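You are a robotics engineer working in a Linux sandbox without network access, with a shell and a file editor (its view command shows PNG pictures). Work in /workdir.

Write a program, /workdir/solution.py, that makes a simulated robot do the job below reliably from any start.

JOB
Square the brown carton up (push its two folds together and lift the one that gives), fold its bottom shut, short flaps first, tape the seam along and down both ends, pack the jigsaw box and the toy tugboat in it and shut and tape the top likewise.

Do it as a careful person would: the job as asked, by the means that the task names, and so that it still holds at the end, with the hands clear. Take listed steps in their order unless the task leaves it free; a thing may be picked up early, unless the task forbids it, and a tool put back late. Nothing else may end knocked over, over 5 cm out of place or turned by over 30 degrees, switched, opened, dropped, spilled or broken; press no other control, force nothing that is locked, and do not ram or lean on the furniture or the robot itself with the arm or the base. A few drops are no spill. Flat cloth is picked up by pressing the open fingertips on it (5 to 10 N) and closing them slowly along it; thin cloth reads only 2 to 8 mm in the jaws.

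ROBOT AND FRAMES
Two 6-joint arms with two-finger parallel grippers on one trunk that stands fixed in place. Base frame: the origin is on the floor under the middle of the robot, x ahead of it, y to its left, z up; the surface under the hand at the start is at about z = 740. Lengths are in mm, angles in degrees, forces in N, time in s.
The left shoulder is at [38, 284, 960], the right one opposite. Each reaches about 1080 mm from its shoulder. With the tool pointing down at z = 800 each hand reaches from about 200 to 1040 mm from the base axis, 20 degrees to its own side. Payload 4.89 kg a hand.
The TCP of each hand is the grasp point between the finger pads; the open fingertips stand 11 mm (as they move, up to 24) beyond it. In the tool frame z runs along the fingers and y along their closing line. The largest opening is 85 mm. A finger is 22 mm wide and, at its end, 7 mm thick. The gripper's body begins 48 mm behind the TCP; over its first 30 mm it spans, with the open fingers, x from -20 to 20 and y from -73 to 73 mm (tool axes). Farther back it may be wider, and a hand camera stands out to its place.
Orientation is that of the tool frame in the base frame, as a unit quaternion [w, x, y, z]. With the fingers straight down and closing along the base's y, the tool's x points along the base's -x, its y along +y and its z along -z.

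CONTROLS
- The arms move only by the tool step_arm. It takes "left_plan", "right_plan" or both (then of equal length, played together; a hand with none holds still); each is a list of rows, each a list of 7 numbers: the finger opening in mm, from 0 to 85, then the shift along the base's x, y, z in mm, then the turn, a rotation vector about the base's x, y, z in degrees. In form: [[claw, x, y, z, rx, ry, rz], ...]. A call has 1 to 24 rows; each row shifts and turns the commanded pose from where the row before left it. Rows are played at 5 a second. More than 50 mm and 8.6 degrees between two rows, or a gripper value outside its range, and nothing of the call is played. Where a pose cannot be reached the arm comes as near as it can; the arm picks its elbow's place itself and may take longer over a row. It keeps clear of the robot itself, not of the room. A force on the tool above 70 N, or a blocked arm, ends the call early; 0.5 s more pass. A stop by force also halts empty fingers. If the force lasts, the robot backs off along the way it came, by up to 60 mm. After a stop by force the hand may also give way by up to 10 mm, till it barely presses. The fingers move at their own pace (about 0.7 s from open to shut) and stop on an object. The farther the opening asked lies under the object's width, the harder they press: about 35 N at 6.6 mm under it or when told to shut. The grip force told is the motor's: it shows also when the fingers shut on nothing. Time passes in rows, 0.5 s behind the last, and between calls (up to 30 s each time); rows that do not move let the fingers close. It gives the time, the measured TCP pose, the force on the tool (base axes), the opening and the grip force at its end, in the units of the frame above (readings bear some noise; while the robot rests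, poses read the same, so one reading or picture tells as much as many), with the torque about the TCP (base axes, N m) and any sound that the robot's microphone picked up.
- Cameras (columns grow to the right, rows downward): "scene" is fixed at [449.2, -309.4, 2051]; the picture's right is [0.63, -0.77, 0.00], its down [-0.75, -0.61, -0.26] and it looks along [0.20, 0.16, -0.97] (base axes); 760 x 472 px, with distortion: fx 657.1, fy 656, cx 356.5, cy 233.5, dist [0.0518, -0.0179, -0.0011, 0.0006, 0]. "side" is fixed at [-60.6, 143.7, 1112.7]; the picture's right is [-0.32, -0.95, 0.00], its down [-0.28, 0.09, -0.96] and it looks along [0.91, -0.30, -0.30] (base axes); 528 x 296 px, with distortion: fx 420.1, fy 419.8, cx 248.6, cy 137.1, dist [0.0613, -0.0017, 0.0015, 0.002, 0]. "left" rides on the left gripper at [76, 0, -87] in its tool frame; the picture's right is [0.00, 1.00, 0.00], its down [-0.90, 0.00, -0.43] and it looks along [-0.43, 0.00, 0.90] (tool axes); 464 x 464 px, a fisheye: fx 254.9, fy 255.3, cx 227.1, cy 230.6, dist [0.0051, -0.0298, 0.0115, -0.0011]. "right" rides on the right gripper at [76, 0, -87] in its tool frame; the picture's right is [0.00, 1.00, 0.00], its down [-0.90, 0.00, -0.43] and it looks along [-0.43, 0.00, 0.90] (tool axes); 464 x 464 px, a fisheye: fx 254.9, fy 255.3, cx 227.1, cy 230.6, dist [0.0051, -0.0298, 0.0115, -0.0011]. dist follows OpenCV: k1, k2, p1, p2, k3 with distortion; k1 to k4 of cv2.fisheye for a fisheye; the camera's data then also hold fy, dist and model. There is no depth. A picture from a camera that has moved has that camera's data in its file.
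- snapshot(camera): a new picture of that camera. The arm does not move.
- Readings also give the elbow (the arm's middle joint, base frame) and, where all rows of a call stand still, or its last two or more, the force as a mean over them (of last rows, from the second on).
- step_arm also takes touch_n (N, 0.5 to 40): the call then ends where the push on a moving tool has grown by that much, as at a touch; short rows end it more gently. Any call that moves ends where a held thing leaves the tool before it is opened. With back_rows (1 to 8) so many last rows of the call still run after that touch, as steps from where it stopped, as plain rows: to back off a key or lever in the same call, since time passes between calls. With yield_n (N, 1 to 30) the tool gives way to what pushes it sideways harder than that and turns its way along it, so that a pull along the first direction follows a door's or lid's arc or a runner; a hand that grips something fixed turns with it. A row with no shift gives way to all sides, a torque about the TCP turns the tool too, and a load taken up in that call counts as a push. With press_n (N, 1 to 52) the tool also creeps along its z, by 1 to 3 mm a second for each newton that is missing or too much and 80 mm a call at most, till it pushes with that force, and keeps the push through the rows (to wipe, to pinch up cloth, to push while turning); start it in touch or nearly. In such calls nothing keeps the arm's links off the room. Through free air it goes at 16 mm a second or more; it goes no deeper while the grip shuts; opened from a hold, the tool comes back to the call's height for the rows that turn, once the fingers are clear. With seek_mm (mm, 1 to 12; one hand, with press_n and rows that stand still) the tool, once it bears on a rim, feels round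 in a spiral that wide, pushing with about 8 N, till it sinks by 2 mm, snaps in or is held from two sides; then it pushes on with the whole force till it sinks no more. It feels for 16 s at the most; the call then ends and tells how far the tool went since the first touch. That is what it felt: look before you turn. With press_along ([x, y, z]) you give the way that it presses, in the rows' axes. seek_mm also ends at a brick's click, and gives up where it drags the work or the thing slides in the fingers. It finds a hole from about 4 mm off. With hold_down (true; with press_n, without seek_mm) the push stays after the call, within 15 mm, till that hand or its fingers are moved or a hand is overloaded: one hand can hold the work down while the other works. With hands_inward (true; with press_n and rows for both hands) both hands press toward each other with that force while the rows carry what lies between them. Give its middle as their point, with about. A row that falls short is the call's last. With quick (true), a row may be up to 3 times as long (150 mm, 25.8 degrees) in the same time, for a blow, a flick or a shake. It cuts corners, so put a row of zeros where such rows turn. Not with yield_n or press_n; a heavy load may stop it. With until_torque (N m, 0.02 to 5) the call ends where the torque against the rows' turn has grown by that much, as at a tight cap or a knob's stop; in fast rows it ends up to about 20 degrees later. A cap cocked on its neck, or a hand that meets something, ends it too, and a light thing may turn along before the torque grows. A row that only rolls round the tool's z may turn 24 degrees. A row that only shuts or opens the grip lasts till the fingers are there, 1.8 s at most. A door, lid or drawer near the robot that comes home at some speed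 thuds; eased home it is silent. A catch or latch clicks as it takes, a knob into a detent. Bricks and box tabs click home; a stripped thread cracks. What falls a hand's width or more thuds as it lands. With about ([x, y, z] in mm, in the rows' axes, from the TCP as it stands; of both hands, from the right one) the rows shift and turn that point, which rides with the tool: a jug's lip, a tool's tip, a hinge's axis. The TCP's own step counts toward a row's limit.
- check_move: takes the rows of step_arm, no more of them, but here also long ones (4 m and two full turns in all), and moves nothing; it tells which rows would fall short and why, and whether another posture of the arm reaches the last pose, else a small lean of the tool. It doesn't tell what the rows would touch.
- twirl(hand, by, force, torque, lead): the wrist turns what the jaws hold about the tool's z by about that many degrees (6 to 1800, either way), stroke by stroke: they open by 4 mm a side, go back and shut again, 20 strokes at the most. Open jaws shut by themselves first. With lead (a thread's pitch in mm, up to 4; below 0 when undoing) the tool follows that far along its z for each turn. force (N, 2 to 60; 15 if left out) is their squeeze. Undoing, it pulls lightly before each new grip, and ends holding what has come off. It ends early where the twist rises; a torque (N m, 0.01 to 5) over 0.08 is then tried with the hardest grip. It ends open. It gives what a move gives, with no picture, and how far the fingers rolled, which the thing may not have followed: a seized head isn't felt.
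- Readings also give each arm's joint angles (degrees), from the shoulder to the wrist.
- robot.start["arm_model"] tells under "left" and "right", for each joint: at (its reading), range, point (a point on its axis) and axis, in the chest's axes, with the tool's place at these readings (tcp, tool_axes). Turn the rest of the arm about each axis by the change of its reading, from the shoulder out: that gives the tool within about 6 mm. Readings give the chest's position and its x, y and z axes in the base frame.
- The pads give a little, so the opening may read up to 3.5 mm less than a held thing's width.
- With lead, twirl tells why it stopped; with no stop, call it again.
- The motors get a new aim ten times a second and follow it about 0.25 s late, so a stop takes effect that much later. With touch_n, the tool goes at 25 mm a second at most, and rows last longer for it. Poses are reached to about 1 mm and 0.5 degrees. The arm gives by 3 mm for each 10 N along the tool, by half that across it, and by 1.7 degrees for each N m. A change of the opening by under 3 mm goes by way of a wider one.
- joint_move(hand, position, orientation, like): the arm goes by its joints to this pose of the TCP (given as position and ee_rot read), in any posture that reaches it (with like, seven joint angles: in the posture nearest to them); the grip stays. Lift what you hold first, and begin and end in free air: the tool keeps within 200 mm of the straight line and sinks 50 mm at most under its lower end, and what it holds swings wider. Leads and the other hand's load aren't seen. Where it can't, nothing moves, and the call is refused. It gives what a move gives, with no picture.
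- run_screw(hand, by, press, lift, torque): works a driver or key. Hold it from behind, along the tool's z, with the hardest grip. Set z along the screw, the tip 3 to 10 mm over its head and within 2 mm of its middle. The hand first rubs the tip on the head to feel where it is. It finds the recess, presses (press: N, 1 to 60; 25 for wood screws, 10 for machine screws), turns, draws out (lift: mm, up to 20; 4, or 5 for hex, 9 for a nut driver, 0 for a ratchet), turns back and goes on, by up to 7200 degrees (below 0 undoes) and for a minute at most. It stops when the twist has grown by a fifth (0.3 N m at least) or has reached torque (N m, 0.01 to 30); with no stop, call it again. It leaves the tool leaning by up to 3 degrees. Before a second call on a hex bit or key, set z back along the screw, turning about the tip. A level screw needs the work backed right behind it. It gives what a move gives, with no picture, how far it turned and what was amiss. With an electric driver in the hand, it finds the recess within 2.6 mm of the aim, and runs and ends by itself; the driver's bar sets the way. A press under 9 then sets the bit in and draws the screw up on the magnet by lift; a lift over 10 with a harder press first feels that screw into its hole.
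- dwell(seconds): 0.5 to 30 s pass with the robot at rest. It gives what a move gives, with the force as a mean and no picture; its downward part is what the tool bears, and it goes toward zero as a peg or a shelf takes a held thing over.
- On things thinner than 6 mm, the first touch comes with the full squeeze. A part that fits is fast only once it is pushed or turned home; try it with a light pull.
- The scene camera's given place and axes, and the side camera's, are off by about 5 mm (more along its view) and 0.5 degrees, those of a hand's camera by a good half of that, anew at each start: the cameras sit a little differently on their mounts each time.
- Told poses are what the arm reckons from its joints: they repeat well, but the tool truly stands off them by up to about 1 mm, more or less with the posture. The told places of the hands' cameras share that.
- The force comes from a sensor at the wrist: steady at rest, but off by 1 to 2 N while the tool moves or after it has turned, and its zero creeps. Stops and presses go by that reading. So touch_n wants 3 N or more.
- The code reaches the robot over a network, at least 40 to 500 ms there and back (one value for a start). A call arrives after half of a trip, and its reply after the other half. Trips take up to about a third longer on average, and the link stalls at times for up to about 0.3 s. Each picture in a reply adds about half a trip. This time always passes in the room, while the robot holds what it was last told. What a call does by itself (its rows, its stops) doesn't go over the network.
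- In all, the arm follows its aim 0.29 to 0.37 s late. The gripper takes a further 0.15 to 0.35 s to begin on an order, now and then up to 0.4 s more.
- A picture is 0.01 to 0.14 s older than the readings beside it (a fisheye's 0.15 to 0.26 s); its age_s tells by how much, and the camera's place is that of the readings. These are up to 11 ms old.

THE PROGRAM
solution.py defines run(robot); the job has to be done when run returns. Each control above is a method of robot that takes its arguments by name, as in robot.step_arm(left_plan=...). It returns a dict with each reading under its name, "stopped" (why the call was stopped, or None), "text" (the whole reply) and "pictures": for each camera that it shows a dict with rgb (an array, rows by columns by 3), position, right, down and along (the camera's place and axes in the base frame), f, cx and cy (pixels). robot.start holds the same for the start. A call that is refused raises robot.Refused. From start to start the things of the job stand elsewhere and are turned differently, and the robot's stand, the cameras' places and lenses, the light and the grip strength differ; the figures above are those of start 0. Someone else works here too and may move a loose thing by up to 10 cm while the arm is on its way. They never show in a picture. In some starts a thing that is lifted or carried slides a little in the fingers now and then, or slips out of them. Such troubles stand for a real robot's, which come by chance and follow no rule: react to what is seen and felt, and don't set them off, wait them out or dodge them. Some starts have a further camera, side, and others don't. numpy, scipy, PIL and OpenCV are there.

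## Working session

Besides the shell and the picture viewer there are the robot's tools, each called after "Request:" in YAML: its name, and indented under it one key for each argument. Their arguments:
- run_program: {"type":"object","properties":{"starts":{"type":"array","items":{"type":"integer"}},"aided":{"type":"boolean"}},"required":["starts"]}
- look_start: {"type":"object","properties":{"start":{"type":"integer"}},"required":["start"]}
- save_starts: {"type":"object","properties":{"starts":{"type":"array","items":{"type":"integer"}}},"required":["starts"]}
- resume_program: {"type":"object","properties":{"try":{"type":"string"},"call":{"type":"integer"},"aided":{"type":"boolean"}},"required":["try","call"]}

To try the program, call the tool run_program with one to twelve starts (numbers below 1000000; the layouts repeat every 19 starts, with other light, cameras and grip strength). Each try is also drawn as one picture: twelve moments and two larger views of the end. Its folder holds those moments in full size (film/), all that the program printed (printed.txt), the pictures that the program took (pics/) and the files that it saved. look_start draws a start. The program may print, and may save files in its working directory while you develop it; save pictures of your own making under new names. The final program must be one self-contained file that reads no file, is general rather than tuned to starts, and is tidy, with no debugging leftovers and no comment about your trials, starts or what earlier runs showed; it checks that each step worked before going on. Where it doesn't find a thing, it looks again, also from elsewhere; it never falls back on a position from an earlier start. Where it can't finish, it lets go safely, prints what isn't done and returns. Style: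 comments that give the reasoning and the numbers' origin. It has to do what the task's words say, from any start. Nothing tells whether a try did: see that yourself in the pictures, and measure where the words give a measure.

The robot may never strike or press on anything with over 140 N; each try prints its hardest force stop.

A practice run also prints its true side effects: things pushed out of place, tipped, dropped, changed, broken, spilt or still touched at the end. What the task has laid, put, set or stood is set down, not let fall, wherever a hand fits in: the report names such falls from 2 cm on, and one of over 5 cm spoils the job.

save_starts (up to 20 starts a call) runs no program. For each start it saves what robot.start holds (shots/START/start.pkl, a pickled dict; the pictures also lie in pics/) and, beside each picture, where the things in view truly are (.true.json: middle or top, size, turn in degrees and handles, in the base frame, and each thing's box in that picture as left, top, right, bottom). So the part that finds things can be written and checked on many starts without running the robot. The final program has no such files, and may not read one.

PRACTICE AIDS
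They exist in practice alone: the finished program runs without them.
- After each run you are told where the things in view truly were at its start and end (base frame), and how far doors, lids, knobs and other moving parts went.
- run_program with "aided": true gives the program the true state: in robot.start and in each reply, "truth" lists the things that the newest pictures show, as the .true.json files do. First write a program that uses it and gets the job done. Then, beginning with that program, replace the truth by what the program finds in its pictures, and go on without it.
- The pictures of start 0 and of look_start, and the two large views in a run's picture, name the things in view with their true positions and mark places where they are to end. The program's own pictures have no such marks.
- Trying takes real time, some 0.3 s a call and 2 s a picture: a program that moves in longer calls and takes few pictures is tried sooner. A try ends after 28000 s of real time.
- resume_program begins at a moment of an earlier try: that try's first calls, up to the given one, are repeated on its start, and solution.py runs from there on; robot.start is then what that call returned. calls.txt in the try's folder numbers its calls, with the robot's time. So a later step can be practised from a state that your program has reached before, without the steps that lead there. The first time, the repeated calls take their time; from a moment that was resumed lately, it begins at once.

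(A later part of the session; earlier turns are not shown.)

```bash
cd /workdir; ls; ls src dev; wc -l src/*
```

```text
__pycache__
dev
pics
runs
shots
solution.py
src
start0
dev:
build.py
cam.py
cfg.py
e.py
e1.py
e10.py
e11.py
e12.py
e13.py
e14.py
e15.py
e16.py
e17.py
e18.py
e19.py
e2.py
e20.py
e3.py
e4.py
e5.py
e6.py
e7.py
e8.py
e9.py
ed.py
ed1.py
ed10.py
ed2.py
ed3.py
ed4.py
ed5.py
ed6.py
ed7.py
ed8.py
ed9.py
f1.py
f2.py
g16.py
gunpos.py
hook.py
l.sh
lay.pkl
lay.py
lib0.py
mk.py
mock.py
o1.txt
o2.txt
pp.py
rd.py
s8.py
sol.py
src_041
src_041b
src_042
src_043
src_044
src_048
t.py
t2.py
t3.py
t4.py
t5.py
t6.py
t7.py
t8.py
t9.py
tails.py
tv.py
v.py
vv.py
wd.py
why.py
x1.py

src:
p1_geom.py
p2_vision.py
p3_poses.py
p4_arms.py
p5_job.py
   305 src/p1_geom.py
   337 src/p2_vision.py
   473 src/p3_poses.py
   196 src/p4_arms.py
   851 src/p5_job.py
  2162 total
```

```bash
cd /workdir; cat src/p4_arms.py
```

```text
# ---------------------------------------------------------------- moving the arms

# Out of the scene camera's way and high over everything on the table.
PARKED = {'left': Aim(np.array([400.0, 400.0, 1130.0]), frame(-UP, heading(180)), 85),
          'right': Aim(np.array([380.0, -560.0, 1130.0]), frame(-UP, heading(180)), 85)}


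def turn_between(first, second):
    return Rotation.from_matrix(second @ first.T).as_rotvec(degrees=True)


class Arms:
    """The robot's two arms: absolute moves, collision-free travel, forces and pictures."""

    def __init__(self, robot, room):
        self.robot, self.room = robot, room
        self.reading = robot.start
        self.aims = {hand: self.pose(hand) for hand in HANDS}   # where the hands are meant to be
        self.told = dict(self.aims)                             # what the robot's next rows start from
        self.loads = {}     # for each hand that holds something, that thing as balls
        self.sounds = []
        self.camera_errors = {}
        self.random = np.random.RandomState(0)

    def pose(self, hand):
        w, x, y, z = self.reading[hand + '_ee_rot']
        return Aim(np.array(self.reading[hand + '_position'], float), Rotation.from_quat([x, y, z, w]).as_matrix(),
                   float(np.clip(self.reading[hand + '_finger_gap'], 0, 85)))

    def force(self, hand):
        return np.array(self.reading[hand + '_wrist_force'], float)

    def joints(self, hand):
        return np.delete(np.array(self.reading[hand + '_joint angles'], float), 2)  # the third isn't there

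    def balls(self, hand, q=None, gap=None):
        return balls(hand, self.joints(hand) if q is None else q, self.pose(hand).gap if gap is None else gap,
                     self.loads.get(hand, NO_LOAD))

    def _call(self, control, **arguments):
        try:
            reply = getattr(self.robot, control)(**arguments)
        except self.robot.Refused as refusal:
            raise Failed(f'the robot refused a call ({refusal})') from None
        self.sounds += re.findall(r'heard: ([^\n]*)', reply['text'])
        return reply

    def view(self, camera):
        picture = self._call('snapshot', camera=camera)['pictures'][camera]
        view = View(picture, [self.balls(hand)[:FIRST_FINGER + 6] for hand in HANDS])
        view.correct(self.camera_errors.get(camera, np.zeros(6)))
        return view

    def wait(self, seconds):
        self.reading = self._call('dwell', seconds=seconds)

    def _rows(self, steps, stride):
        """Cut steps into the ends of rows, for every hand that has to move."""
        displaced = [hand for hand in HANDS if self.told[hand] is not self.aims[hand]]
        here = {hand: self.told[hand] for hand in HANDS if hand in displaced or any(hand in step for step in steps)}
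        rows = []
        for step in steps:
            goal = {hand: step.get(hand, self.aims[hand]) for hand in here}
            self.aims.update(goal)
            turns = {hand: turn_between(here[hand].R, goal[hand].R) for hand in here}
            count = int(np.ceil(max(max(norm(goal[hand].p - here[hand].p) / stride, norm(turns[hand]) / 8, 1e-6)
                                    for hand in here)))
            for k in np.arange(1, count) / count:
                rows.append({hand: Aim(here[hand].p + k * (goal[hand].p - here[hand].p),
                                       Rotation.from_rotvec(k * turns[hand], degrees=True).as_matrix() @ here[hand].R,
                                       goal[hand].gap) for hand in here})
            rows.append(goal)
            here = goal
        return rows

    def move(self, *steps, stride=45.0, touch=None, settle=0):
        """Go through the steps in straight lines, stride mm a row.

        With touch, stop where a hand meets that force, and tell whether one did. settle adds still
        rows, after which the forces read true and a picture is sharp.
        """
        rows = self._rows(steps, stride)
        rows += rows[-1:] * settle
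        for _ in range(len(rows) // 24 + 6):
            if not rows:
                return False
            chunk, rows = rows[:24], rows[24:]
            ends = {hand: [self.told[hand]] + [row[hand] for row in chunk] for hand in chunk[0]}
            plans = {hand + '_plan': [[float(b.gap), *map(float, b.p - a.p), *map(float, turn_between(a.R, b.R))]
                                      for a, b in zip(line, line[1:])] for hand, line in ends.items()}
            self.reading = self._call('step_arm', **plans, **({'touch_n': touch} if touch else {}))
            self.told.update(chunk[-1])
            text = self.reading['text']
            if not self.reading['stopped'] and not re.search('short by|out of reach', text):
                continue
            # A stop makes the robot forget both hands' aims, and with them any pressing.
            for hand in HANDS if self.reading['stopped'] else chunk[0]:
                self.told[hand] = self.pose(hand)._replace(gap=self.told[hand].gap)
            stop = re.search(r'stopped in row (\d+) \((\w+) hand\): ([^;\n]*)', text)
            row, stopper, why = (min(int(stop[1]), len(chunk)), stop[2], stop[3]) if stop else (0, None, '')
            if 'held thing left' in why and stopper not in self.loads:
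                # This is also told when open fingers merely stop pressing on something: go on.
                rows = self._rows(chunk[row - 1:] + rows, max(stride, 20) * 1.05)
                continue
            self.aims.update({hand: self.told[hand] for hand in HANDS if any(hand in step for step in steps)})
            if 'held thing left' in why:
                raise Failed(f'the {stopper} hand lost what it held')
            if 'as much as was asked' in why:
                return True
            raise Failed('an arm was stopped: ' + (why or 'it would not go all the way'))
        if rows:
            raise Failed('a move was stopped again and again')
        return False

    def nudge(self, shifts, **options):
        return self.move({hand: self.aims[hand].plus(shift) for hand, shift in shifts.items()}, **options)

    def set_gap(self, gap, *hands):
        self.move({hand: self.aims[hand].opened(gap) for hand in hands})

    def tare(self):
        """The forces now. The sensors' zeros shift by up to 10 N as the hands turn."""
        self.wait(0.5)
        return {hand: self.force(hand) for hand in HANDS}

    def give_up_aims(self):
        """From here on, move from where the hands really are."""
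        self.wait(0.5)
        self.aims = {hand: self.pose(hand)._replace(gap=self.aims[hand].gap) for hand in HANDS}

    def _room_at(self, joints, gaps, ignore):
        arms = {hand: self.balls(hand, joints[hand], gaps.get(hand)) for hand in HANDS}
        return min([self.room.clearance(arms[hand], ignore) for hand in gaps] + [apart(*arms.values()) + 10])

    @staticmethod
    def _between(waypoints):
        """Joint angles in small steps along straight lines through the waypoints."""
        for a, b in zip(waypoints, waypoints[1:]):
            # Weighted by how far each joint moves or turns the hand, so that a step fits in one row.
            count = int(max(np.abs(b[hand] - a[hand]) @ [.3, .3, .25, .13, .13, .12] for hand in HANDS)) + 1
            for k in np.arange(1, count + 1) / count:
                yield {hand: a[hand] + k * (b[hand] - a[hand]) for hand in HANDS}

    def _route(self, start, goals, ignore, tries):
        """Waypoints from the joint angles start to the goals that keep clear of everything, or None."""
        end = {**start, **{hand: inverse(hand, aim) for hand, aim in goals.items()}}
        gaps = {hand: max(aim.gap, self.pose(hand).gap) for hand, aim in goals.items()}
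        last = self._room_at(end, gaps, ignore)
        need = min(20, self._room_at(start, gaps, ignore), last) - 2

        def changed(joints, change):
            return {hand: np.clip(q + change * (hand in goals), JOINT_MIN, JOINT_MAX) for hand, q in joints.items()}
        # Leaning the upper arm back lifts the hand; after that, try detours at random.
        lift = np.array([0, -1, 0, 0, 0, 0])
        detours = [[]] + [[changed(start, lift * a), changed(end, lift * b)] for a, b in product((0, 8, 16, 30), repeat=2)][1:]
        halfway = {hand: (start[hand] + end[hand]) / 2 for hand in HANDS}
        detours += [[changed(start, lift * self.random.uniform(0, 15)),
                     changed(halfway, lift * 12 + self.random.normal(0, 18, 6)),
                     changed(end, lift * self.random.uniform(0, 15))] for _ in range(tries)]
        for detour in detours if last > -5 else []:
            waypoints = [start, *detour, end]
            if all(self._room_at(joints, gaps, ignore) >= need for joints in self._between(waypoints)):
                return waypoints
        return None

    def travel(self, goals, ignore=(), settle=1):
        """Take the hands through free air to the goals ({hand: Aim}), together or else one by one."""
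        if any(inverse(hand, aim) is None for hand, aim in goals.items()):
            raise Failed('a place is out of reach')
        orders = [[goals]]
        if len(goals) == 2:
            for first in HANDS:
                second = OTHER[first]
                orders += [[{first: goals[first]}, {second: goals[second]}],
                           [{second: PARKED[second].opened(goals[second].gap)}, {first: goals[first]}, {second: goals[second]}]]
        for tries, order in product((0, 60), sorted(orders, key=len)):
            waypoints = [{hand: self.joints(hand) for hand in HANDS}]
            for leg in order:
                route = self._route(waypoints[-1], leg, ignore, tries)
                if route is None:
                    break
                waypoints += route[1:]
            else:
                steps = [{hand: Aim(*forward(hand, joints[hand])[:2], aim.gap) for hand, aim in goals.items()}
                         for joints in self._between(waypoints)]
                self.move(*steps[:-1], goals, stride=48, settle=settle)
                return
        raise Failed('found no free way for the arms')

    def park(self, *hands):
        goals = {hand: PARKED[hand].opened(0 if hand in self.loads else 85) for hand in hands
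                 if norm(self.pose(hand).p - PARKED[hand].p) > 5}
        if goals:
            self.travel(goals, settle=0)
```

```bash
cd /workdir; sed -n 1,430p src/p5_job.py
```

```text
# ---------------------------------------------------------------- the job

TOY_LOAD = np.array([(x, 0, 22, 36) for x in (-42, 0, 42)], float)     # with room for it to slide down
# What the fingers may read on each thing: its widths where they pinch it, less 3.5 mm for the pads.
GRIP_WIDTHS = {'carton': (1.3, 5.7), 'gun': (18, 26), 'jigsaw box': (35, 58), 'toy tugboat': (17, 48)}
SPREAD = range(-36, -5, 6)     # where the long top flaps may rest after they have been bent outward
TRIES = 4
GOOD_MATCH = 0.55       # a true outline scores 0.7 to 1, a chance one under 0.4


class Job:
    def __init__(self, robot):
        self.room = Room()
        self.plan = Planner(self.room)
        self.arms = Arms(robot, self.room)
        self.places, self.shapes = {}, {}
        self.scene_error = np.zeros(3)      # what to add to a place found by the scene camera
        self.spot = None                    # where the carton is to stand
        self.homes = {}                     # where things lay before they were dragged or dropped
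        self.measured = set()               # things whose places come from a close look
        self.taken = {}                     # for each hand with the gun or a toy: (name, grip on the table)
        self.clamped = False                # the carton is between the hands
        self.holding_down = False           # the left hand is keeping the long flaps shut
        self.again = False                  # the step in hand has failed before
        self.turning = None                 # the clamp with which the carton is turned over

    # ------------------------------------------------------------ finding things

    def note(self, name, place, shape=None):
        """Remember where a thing is, also as an obstacle."""
        self.places[name], self.shapes[name] = place, shape or self.shapes[name]
        self.room.put(name, place, *([np.vstack(self.shapes[name].parts)] if name == 'carton' else BLOCKS[name]))

    def free_hands(self):
        return [hand for hand in HANDS if hand not in self.arms.loads and not (hand == 'left' and self.holding_down)]

    def spotted(self, views, shapes, near=None):
        """The best (sighting, shape) of any of the shapes anywhere in the views, or None."""
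        found = []
        for shape in shapes:
            seeds = [seed for view in views for seed in patches(view, shape)] + ([near.at()[:2]] if near else [])
            sighting = search(views, shape, seeds, np.arange(0, shape.period, 12), 70 if shape.colour == 'card' else 45)
            if sighting and sighting.match > GOOD_MATCH and sighting.seen > 0.6:
                found.append((sighting, shape))
        return max(found, key=lambda item: item[0].match, default=None)

    def find(self, name, *shapes):
        """Look for a thing with the scene camera; failing that, with the hands' cameras from several places."""
        shapes = shapes or TOYS.get(name) or [self.shapes[name]]
        before = self.places.get(name)
        free = self.free_hands()
        self.arms.park(*free)
        found, shift = self.spotted([self.arms.view('scene')], shapes, before), self.scene_error
        centre = self.places.get('carton', Place(700, -100, -45))
        for u, v in ((0, 0), (330, 50), (-330, 0)) * (found is None):
            target = centre.at(u, v)
            for hand in sorted(free, key=lambda hand: norm(target - arm_base(hand)[1])):
                if found is None and self.look_at(hand, target, 430):
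                    found, shift = self.spotted([self.arms.view(hand)], shapes, before), np.zeros(3)
                    self.arms.park(hand)
        if found is None:
            raise Failed(f"can't find the {name}")
        place, shape = found[0].place, found[1]
        usual = before.yaw if before else -45
        self.measured.discard(name)
        self.note(name, Place(place.x + shift[0], place.y + shift[1], usual + wrap(place.yaw - usual, shape.period)), shape)

    def look_at(self, hand, target, distance, rolls=(180, 120, -120, 60, -60, 0), side=None, slants=(15, 30, 45)):
        """Put a hand's camera over target, slanting toward side or else the arm's base; False if it can't."""
        toward = unit((arm_base(hand)[1] - target) * [1, 1, 0])
        side = toward if side is None else side
        options = [looking(target, target + distance * (UP * cosd(slant) + side * sind(slant)), rot(UP, roll) @ toward)
                   for slant in slants for roll in rolls]
        other = {OTHER[hand]: self.arms.aims[OTHER[hand]]}
        margin, aim = self.room.best(options, lambda aim: [{hand: aim, **other}], floor=0)
        if aim is not None:
            self.arms.travel({hand: aim})
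        return aim is not None

    def check(self, name, hands, shapes=None):
        """Measure a thing anew from where these hands are. False if it isn't near where it was.

        shapes are the ways it may look by now, as its creases spring back.
        """
        views, place = [self.arms.view(hand) for hand in hands], self.places[name]
        shapes = shapes or TOYS.get(name) or [self.shapes[name]]

        def best(start):
            return max([(refine(views, shape, start, 10), shape) for shape in shapes], key=lambda item: item[0].match)
        fit, shape = best(place)
        if fit.match < 0.85:
            nearby = search(views, shape, [place.at()[:2]], place.yaw + np.array([-10, 0, 10]), 42)
            fit, shape = max((fit, shape), best(nearby.place), key=lambda item: item[0].match)
        self.watch_others(name, views)
        if fit.match < GOOD_MATCH or fit.seen < 0.25:
            return False
        # A hand's camera is off by 3 to 5 mm, in another direction from each side. If the thing has
        # stayed put since it was last measured or held, the new look only corrects its place in part.
        if name in self.measured and place.distance(fit.place) < 10 and abs(place.yaw - fit.place.yaw) < 4:
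            self.note(name, place.toward(fit.place, np.clip(fit.seen - 0.4, 0.1, 0.5)), shape)
        else:
            self.note(name, fit.place, shape)
            self.measured = self.measured | {name} if fit.seen > 0.55 else self.measured - {name}
        return True

    def watch_others(self, name, views):
        """Follow the small things, should someone have moved them."""
        for other in {'gun', *TOYS} & set(self.room.blocks) - {name}:
            shape, place = self.shapes[other], self.places[other]
            for view in views:
                score, seen = contrast([view], shape, place, np.array([place]), (8.0, 12.0))
                if seen[0] > 0.7 and score[0] < 0.3:
                    found = self.spotted([view], [shape], place)
                    if found and 20 < place.distance(found[0].place) < 160:
                        self.note(other, found[0].place)
                        self.measured.discard(other)
                        break

    def measure(self, name, shapes=None):
        """Take a look at a thing from high over it, where all of its outline shows."""
        self.measured.discard(name)
        for _ in range(2):
            top = np.vstack(self.shapes[name].parts)[:, 2].max()
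            target = self.places[name].at(z=TABLE + top * 0.7)
            for hand in sorted(self.free_hands(), key=lambda hand: norm(target - arm_base(hand)[1])):
                self.arms.park(*[other for other in self.free_hands() if other != hand])
                if self.look_at(hand, target, 300) and self.check(name, [hand], shapes) and name in self.measured:
                    return self.places[name]
            self.find(name, *(shapes or ())[::2])
        raise Failed(f"can't get a good look at the {name}")

    def approach(self, name, hover, shapes=None):
        """Take the hands to hover(place) over a thing and measure it from there.

        Someone may have moved it meanwhile, so go on until it lies where the hands expect it.
        """
        for _ in range(4):
            place = self.places[name]
            goals = hover(place)
            self.arms.travel(goals)
            if not self.check(name, goals, shapes):
                self.find(name, *(shapes or ())[::2])
            elif name not in self.measured and self.free_hands():
                self.measure(name, shapes)
            elif place.distance(self.places[name]) < 30 and abs(place.yaw - self.places[name].yaw) < 8:
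                return self.places[name]
        raise Failed(f"can't get a good look at the {name}")

    def confirm(self, name, hands):
        """A last look before a thing is touched, in case it was moved while the hands came down.

        The fingers hide most of its outline by now; what shows has to be right to about a centimetre.
        """
        views, place = [self.arms.view(hand) for hand in hands], self.places[name]
        score, seen = contrast(views, self.shapes[name], place, np.array([place]), (7.0, 10.0))
        if score[0] < 0.5 * seen[0] - 0.02:
            self.measured.discard(name)
            raise Failed(f"the {name} isn't where it was")

    @staticmethod
    def chosen(choice, what):
        margin, option = choice
        if margin < -4:     # the balls are drawn about this much too big
            raise Failed(f'there is no room to {what}')
        return option

    def survey(self):
        """Take the arms out of the scene camera's way, and find everything."""
        # Until the leaflet has been seen, the hands keep above its height everywhere.
        self.room.put('leaflet', Place(0, 0, 0), cuboid((500, 1500), both(900), (0, 270)))
        self.arms.nudge({hand: UP * max(0, 1070 - self.arms.aims[hand].p[2]) for hand in HANDS})
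        self.arms.park(*HANDS)
        view = self.arms.view('scene')
        for name, (shape, *_) in {'carton': [FLAT_CARTON], 'gun': [GUN], **TOYS}.items():
            found = self.spotted([view], [shape])
            if found:
                self.note(name, found[0].place, shape)
            else:
                self.find(name, shape)
        carton = self.places['carton']
        edges = table_edges([view], carton.at())
        if not edges:
            raise Failed("can't make out the table's edge")
        # The leaflet stands square to the table, behind the carton.
        fits = [search([view], LEAFLET, [(carton.at() + 290 * normal)[:2]], [np.degrees(np.arctan2(-normal[0], normal[1]))], 200)
                for normal in (rot(UP, turn) @ edges[0][0] for turn in (0, 90, -90))]
        leaflet = max(fits, key=lambda fit: fit.match * min(fit.seen, 0.8))
        if leaflet.match < 0.25:
            raise Failed("can't find the leaflet")
        self.room.put('leaflet', leaflet.place, *LEAFLET_BLOCKS, BEHIND_LEAFLET)
        # The flat carton's outline is the same both ways round. Its bottom flaps lie toward the table's front.
        carton = carton._replace(yaw=leaflet.place.yaw + wrap(carton.yaw - leaflet.place.yaw, 180))
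        self.note('carton', carton)
        # A close look at the carton tells by how much the scene camera is off (up to 25 mm).
        close_views = self.calibrate_cameras()
        shift = self.places['carton'].at() - carton.at()
        if norm(shift) < 30:
            self.scene_error = shift
            self.room.shift(shift, but='carton')
            for name in ('gun', *TOYS):
                self.places[name] = Place(*(self.places[name].at() + shift)[:2], self.places[name].yaw)
        view.eye = view.eye + self.scene_error
        self.room.edges = table_edges([view, *close_views], self.places['carton'].at())

    def calibrate_cameras(self):
        """Look at the flat carton twice with each hand, rolled opposite ways. Returns the views."""
        for _ in range(3):
            views = {}
            for hand in HANDS:
                self.arms.park(OTHER[hand])
                views[hand] = [self.arms.view(hand) for rolls in ((90, 120, 60), (-90, -120, -60))
                               if self.look_at(hand, self.places['carton'].at(), 270, rolls)]
            every = views['left'] + views['right']
            start = search(every, FLAT_CARTON, [self.places['carton'].at()[:2]], [self.places['carton'].yaw], 28)
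            place, errors = calibrate(views, FLAT_CARTON, start.place)
            # All views agree afterwards, unless the carton was moved between them.
            if len(every) > 2 and all(judge([view], FLAT_CARTON, place).match > 0.7 for view in every):
                self.arms.camera_errors = errors
                self.note('carton', place)
                self.measured.add('carton')
                return every
            self.find('carton')
        raise Failed("the hands' cameras don't agree on the carton's place")

    # ------------------------------------------------------------ handling things

    def descend(self, step, what, touch=5):
        """The last of the way to step, slowly enough to stop at anything that is met."""
        if self.arms.move(step, stride=10, touch=touch, settle=1):
            raise Failed(f'a finger came down on {what}')

    def expect_held(self, name, *hands):
        least, most = GRIP_WIDTHS[name]
        for hand in hands:
            if not least < self.arms.pose(hand).gap < most:
                raise Failed(f"the {hand} hand isn't holding the {name}")

    def pinch(self, name, *hands):
        self.arms.set_gap(0, *hands)
        self.expect_held(name, *hands)

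    def set_down(self, above, depth, name):
        """Lower what the hands hold from the step above, by depth at most, until it rests."""
        self.arms.move(above, stride=20)
        if not self.arms.move(shifted(above, UP * -depth), stride=3, touch=3):
            raise Failed(f"didn't feel the {name} touch down")
        for hand in above:
            self.arms.loads.pop(hand, None)

    def reach_for(self, name, step_at, short=0):
        """Bring open hands to step_at(the thing's place), or so many mm short of it; returns that step."""
        hands = list(step_at(self.places[name]))
        self.arms.park(*set(self.free_hands()) - set(hands))
        step = step_at(self.approach(name, lambda place: hovering(step_at(place))))
        near = shifted(step, UP * short)
        self.arms.move(backed(near, 50))
        self.descend(near, f'the {name}', 4)
        self.confirm(name, hands)
        return step

    def pick_up(self, name, hand, aim_at, load):
        grip = self.reach_for(name, lambda place: {hand: aim_at(place)})[hand]
        self.pinch(name, hand)
        self.arms.loads[hand], self.taken[hand] = load, (name, grip)
        self.room.remove(name)
        self.arms.nudge({hand: UP * 80}, stride=20, settle=1)

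    def put_back(self, hand):
        """Lay the gun or a toy down where it was picked up."""
        arms, (name, grip) = self.arms, self.taken[hand]
        arms.travel({hand: grip.opened(0).plus(UP * 80)})
        # If it has turned in the fingers it touches early, and is pressed level again.
        arms.move({hand: grip.opened(0).plus(UP * 10)}, stride=10, touch=14)
        arms.nudge({hand: UP * -20}, stride=3, touch=3)
        del arms.loads[hand], self.taken[hand]
        self.note(name, self.places[name])
        self.measured.discard(name)
        arms.set_gap(grip.gap, hand)
        arms.move({hand: arms.aims[hand].back(60)}, hovering({hand: arms.aims[hand]}), settle=1)

    def drag(self, name, goal):
        """Slide a thing over the table to goal, or a part of the way."""
        arms = self.arms
        goal, hold = self.plan.drag(name, self.places[name], goal)
        step = self.reach_for(name, lambda place: holding(place, hold), 0 if hold.pinch else 15)
        press = dict.fromkeys(step, 0)
        for hand, aim in step.items():
            if hold.pinch:
                self.pinch(name, hand)
            elif arms.move({hand: aim.plus(UP * -12)}, touch=4, stride=4):
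                press[hand] = arms.aims[hand].p[2] - aim.p[2] - 3       # about 9 N more
            else:
                raise Failed(f"didn't feel the {name} under the fingers")
        self.homes.setdefault(name, self.places[name])
        path = dragging(self.places[name], goal, hold)
        arms.move(*[{hand: aim.plus(UP * press[hand]).opened(arms.aims[hand].gap) for hand, aim in stage.items()}
                    for stage in path], stride=8, settle=2)
        self.note(name, goal)
        self.measured.discard(name)
        clear = shifted(path[-1], UP * (0 if hold.pinch else 15))
        arms.move(clear, stride=10)
        arms.move(backed(clear, 50), hovering(path[-1]), settle=1)
        if not self.check(name, step):
            self.find(name)

    def fetch(self, name, room_at):
        """If there is no room to work on a thing where it lies, drag it to where there is."""
        for _ in range(7):
            if name not in self.measured and (self.again or room_at(self.places[name]) < 0):
                self.measure(name)
            if room_at(self.places[name]) >= 0:
                return
            self.drag(name, self.plan.nearer(name, self.places[name], room_at))
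        raise Failed(f"the {name} doesn't come within reach")

    # ------------------------------------------------------------ squaring the carton and standing it up

    def square(self):
        """Push the two folds together, lift the left one, and bend the creases past square."""
        arms = self.arms
        # The front wall's middle is 75 mm left of the flat carton's.
        self.fetch('carton', lambda place: self.plan.squaring(place.moved(-75)))
        front = self.approach('carton', lambda place: beside_folds(place.moved(-75), 14, HOVER)).moved(-75)
        target = self.plan_standing(front)
        low = beside_folds(front, 14, 0)
        arms.move(shifted(low, UP * 16), stride=30, settle=1)
        self.confirm('carton', HANDS)
        # The folds are only 7 mm thick, so each hand finds the table by touch.
        rise = {}
        for hand in HANDS:
            if not arms.nudge({hand: UP * -28}, touch=4, stride=3):
                raise Failed("didn't feel the table beside the carton")
            aim = arms.aims[hand]
            rise[hand] = UP * ((aim.p + aim.R @ [FINGER_HALF_WIDTH, 0, tip_reach(SQUEEZE_GAP)])[2] - TABLE)
        if max(abs(z[2]) for z in rise.values()) > 5:
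            raise Failed('a hand came down on something beside the carton')

        def pressing(place, opening, tilt, force=None):
            return {hand: aim.plus(rise[hand]) for hand, aim in on_folds(place, opening, tilt, force).items()}

        def tips():
            poses = {hand: arms.pose(hand) for hand in HANDS}
            return {hand: aim.p + aim.R @ [-FINGER_HALF_WIDTH, 0, tip_reach(SQUEEZE_GAP)] for hand, aim in poses.items()}

        right = pressing(front, 2, 2, 0)['right'].plus(UP * -1)
        arms.move({'right': right.plus(front.u * 12)})
        if not arms.move({'right': right.plus(front.u * -40)}, touch=5, stride=4):
            raise Failed("the carton isn't between the hands")
        met = tips()
        if abs((met['right'] - met['left']) @ front.u - fold_span(0)) > 12:
            raise Failed("the hands haven't met the carton's folds")
        front = front.moved(((met['left'] + met['right']) / 2 - front.at(75)) @ front.u)
        self.clamped = True
        arms.move(pressing(front, 2, 2), stride=4)
        # The right wall stays on the table until the left fold has given, then the carton rolls onto one edge.
        arms.move(*[pressing(front, a, 2) for a in (4, 6, 9, 12, 15)], stride=5)
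        arms.move(*[pressing(front, a, np.interp(a, (15, 50), (2, level_tilt(50)))) for a in range(20, 51, 5)], stride=8)
        arms.move(*[pressing(front, a, level_tilt(a)) for a in (60, 70, 80, 90, 100, 110, 116)], stride=12)
        # Held like this it is carried, over the toys, to where it can be stood up.
        carried = [shifted(pressing(front.toward(target, k), 116, level_tilt(116)), UP * 50) for k in np.linspace(0, 1, 7)]
        arms.move(*carried, pressing(target, 116, level_tilt(116)), stride=25)
        arms.move(pressing(target, OVERBEND, level_tilt(OVERBEND)), stride=8)
        arms.wait(12)
        arms.move(*[{hand: aim.plus(rise[hand]) for hand, aim in step.items()} for step in landing(target)], stride=12)
        leaving = leaving_folds(target)
        arms.move(*leaving[:-1], stride=12)
        self.clamped = False
        arms.move(leaving[-1])
        self.note('carton', target.moved(SHORT_HINGES / 2 * cosd(LANDED)), lying_tube(LANDED))
        self.measured.discard('carton')

    def work_spots(self):
        spots = self.plan.work_spots(self.places['carton'])
        if not spots:
            raise Failed('there is no room on the table to work on the carton')
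        return spots

    def plan_standing(self, front):
        """Choose where the carton is to stand, and return where it has to lie before that."""
        best = (0, None, None)
        for margin, spot in self.work_spots()[:4]:
            landing_margin, target = self.plan.landing_for(front, spot)
            if min(margin, landing_margin) > best[0]:
                best = (min(margin, landing_margin), spot, target)
            if best[0] >= min(15, margin):
                break
        if best[1] is None:
            raise Failed('there is no room on the table to lay the opened carton down')
        self.spot = best[1]
        return best[2]

    def stand_up(self):
        """Tip the lying carton onto its top flaps."""
        tubes = [lying_tube(opening) for opening in range(58, 95, 4)]
        clamp = self.chosen(self.plan.standing(self.measure('carton', tubes)), 'stand the carton up')
        bottom_up, lying, _, _ = tipping_heights(clamp)
        self.tip(clamp, lying, bottom_up, tubes, standing_box(BOTTOM_UP, 0, 0))

    def set_straight(self):
        """Carry the standing carton to the work spot by its short flaps, and leave it square.

        The short flaps have little play between the long walls: they jam if these are 4 degrees askew.
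        """
        arms = self.arms
        skewed = {opening: standing_box(BOTTOM_UP, 0, 0, opening) for opening in np.arange(78, 99, 1.5)}
        for _ in range(4):
            box = self.measure('carton', list(skewed.values()))
            opening = next(angle for angle, shape in skewed.items() if shape is self.shapes['carton'])
            if self.plan.spot_margin(self.spot, -5) < 3:
                self.spot = self.work_spots()[0][1]
            if abs(opening - 90) <= 3 and box.distance(self.spot) < 12 and abs(box.yaw - self.spot.yaw) < 4:
                return
            way = self.chosen(self.plan.carrying(box, self.spot), 'carry the carton')
            box = self.approach('carton', lambda box: backed(pinching(box, opening, *way, 70), 90))
            grip = pinching(box, opening, *way, 50)
            arms.move(backed(grip, 55))
            self.descend(grip, 'a flap')
            self.pinch('carton', *HANDS)
            arms.loads = {hand: NO_LOAD for hand in HANDS}
            # The creases lag behind the hands, so these go a little past square.
            bent = 90 + (90 - opening) / 4
            arms.move(*[shifted(pinching(box.toward(self.spot, k), bent, *way, 0), UP * 65) for k in np.linspace(0, 1, 7)], stride=20)
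            self.expect_held('carton', *HANDS)
            self.set_down(shifted(pinching(self.spot, bent, *way, 0), UP * 9), 18, 'carton')
            arms.set_gap(40, *HANDS)
            arms.move(backed({hand: arms.aims[hand] for hand in HANDS}, 70))
            self.note('carton', self.spot, skewed[90])
        raise Failed("the carton doesn't stay square")
```

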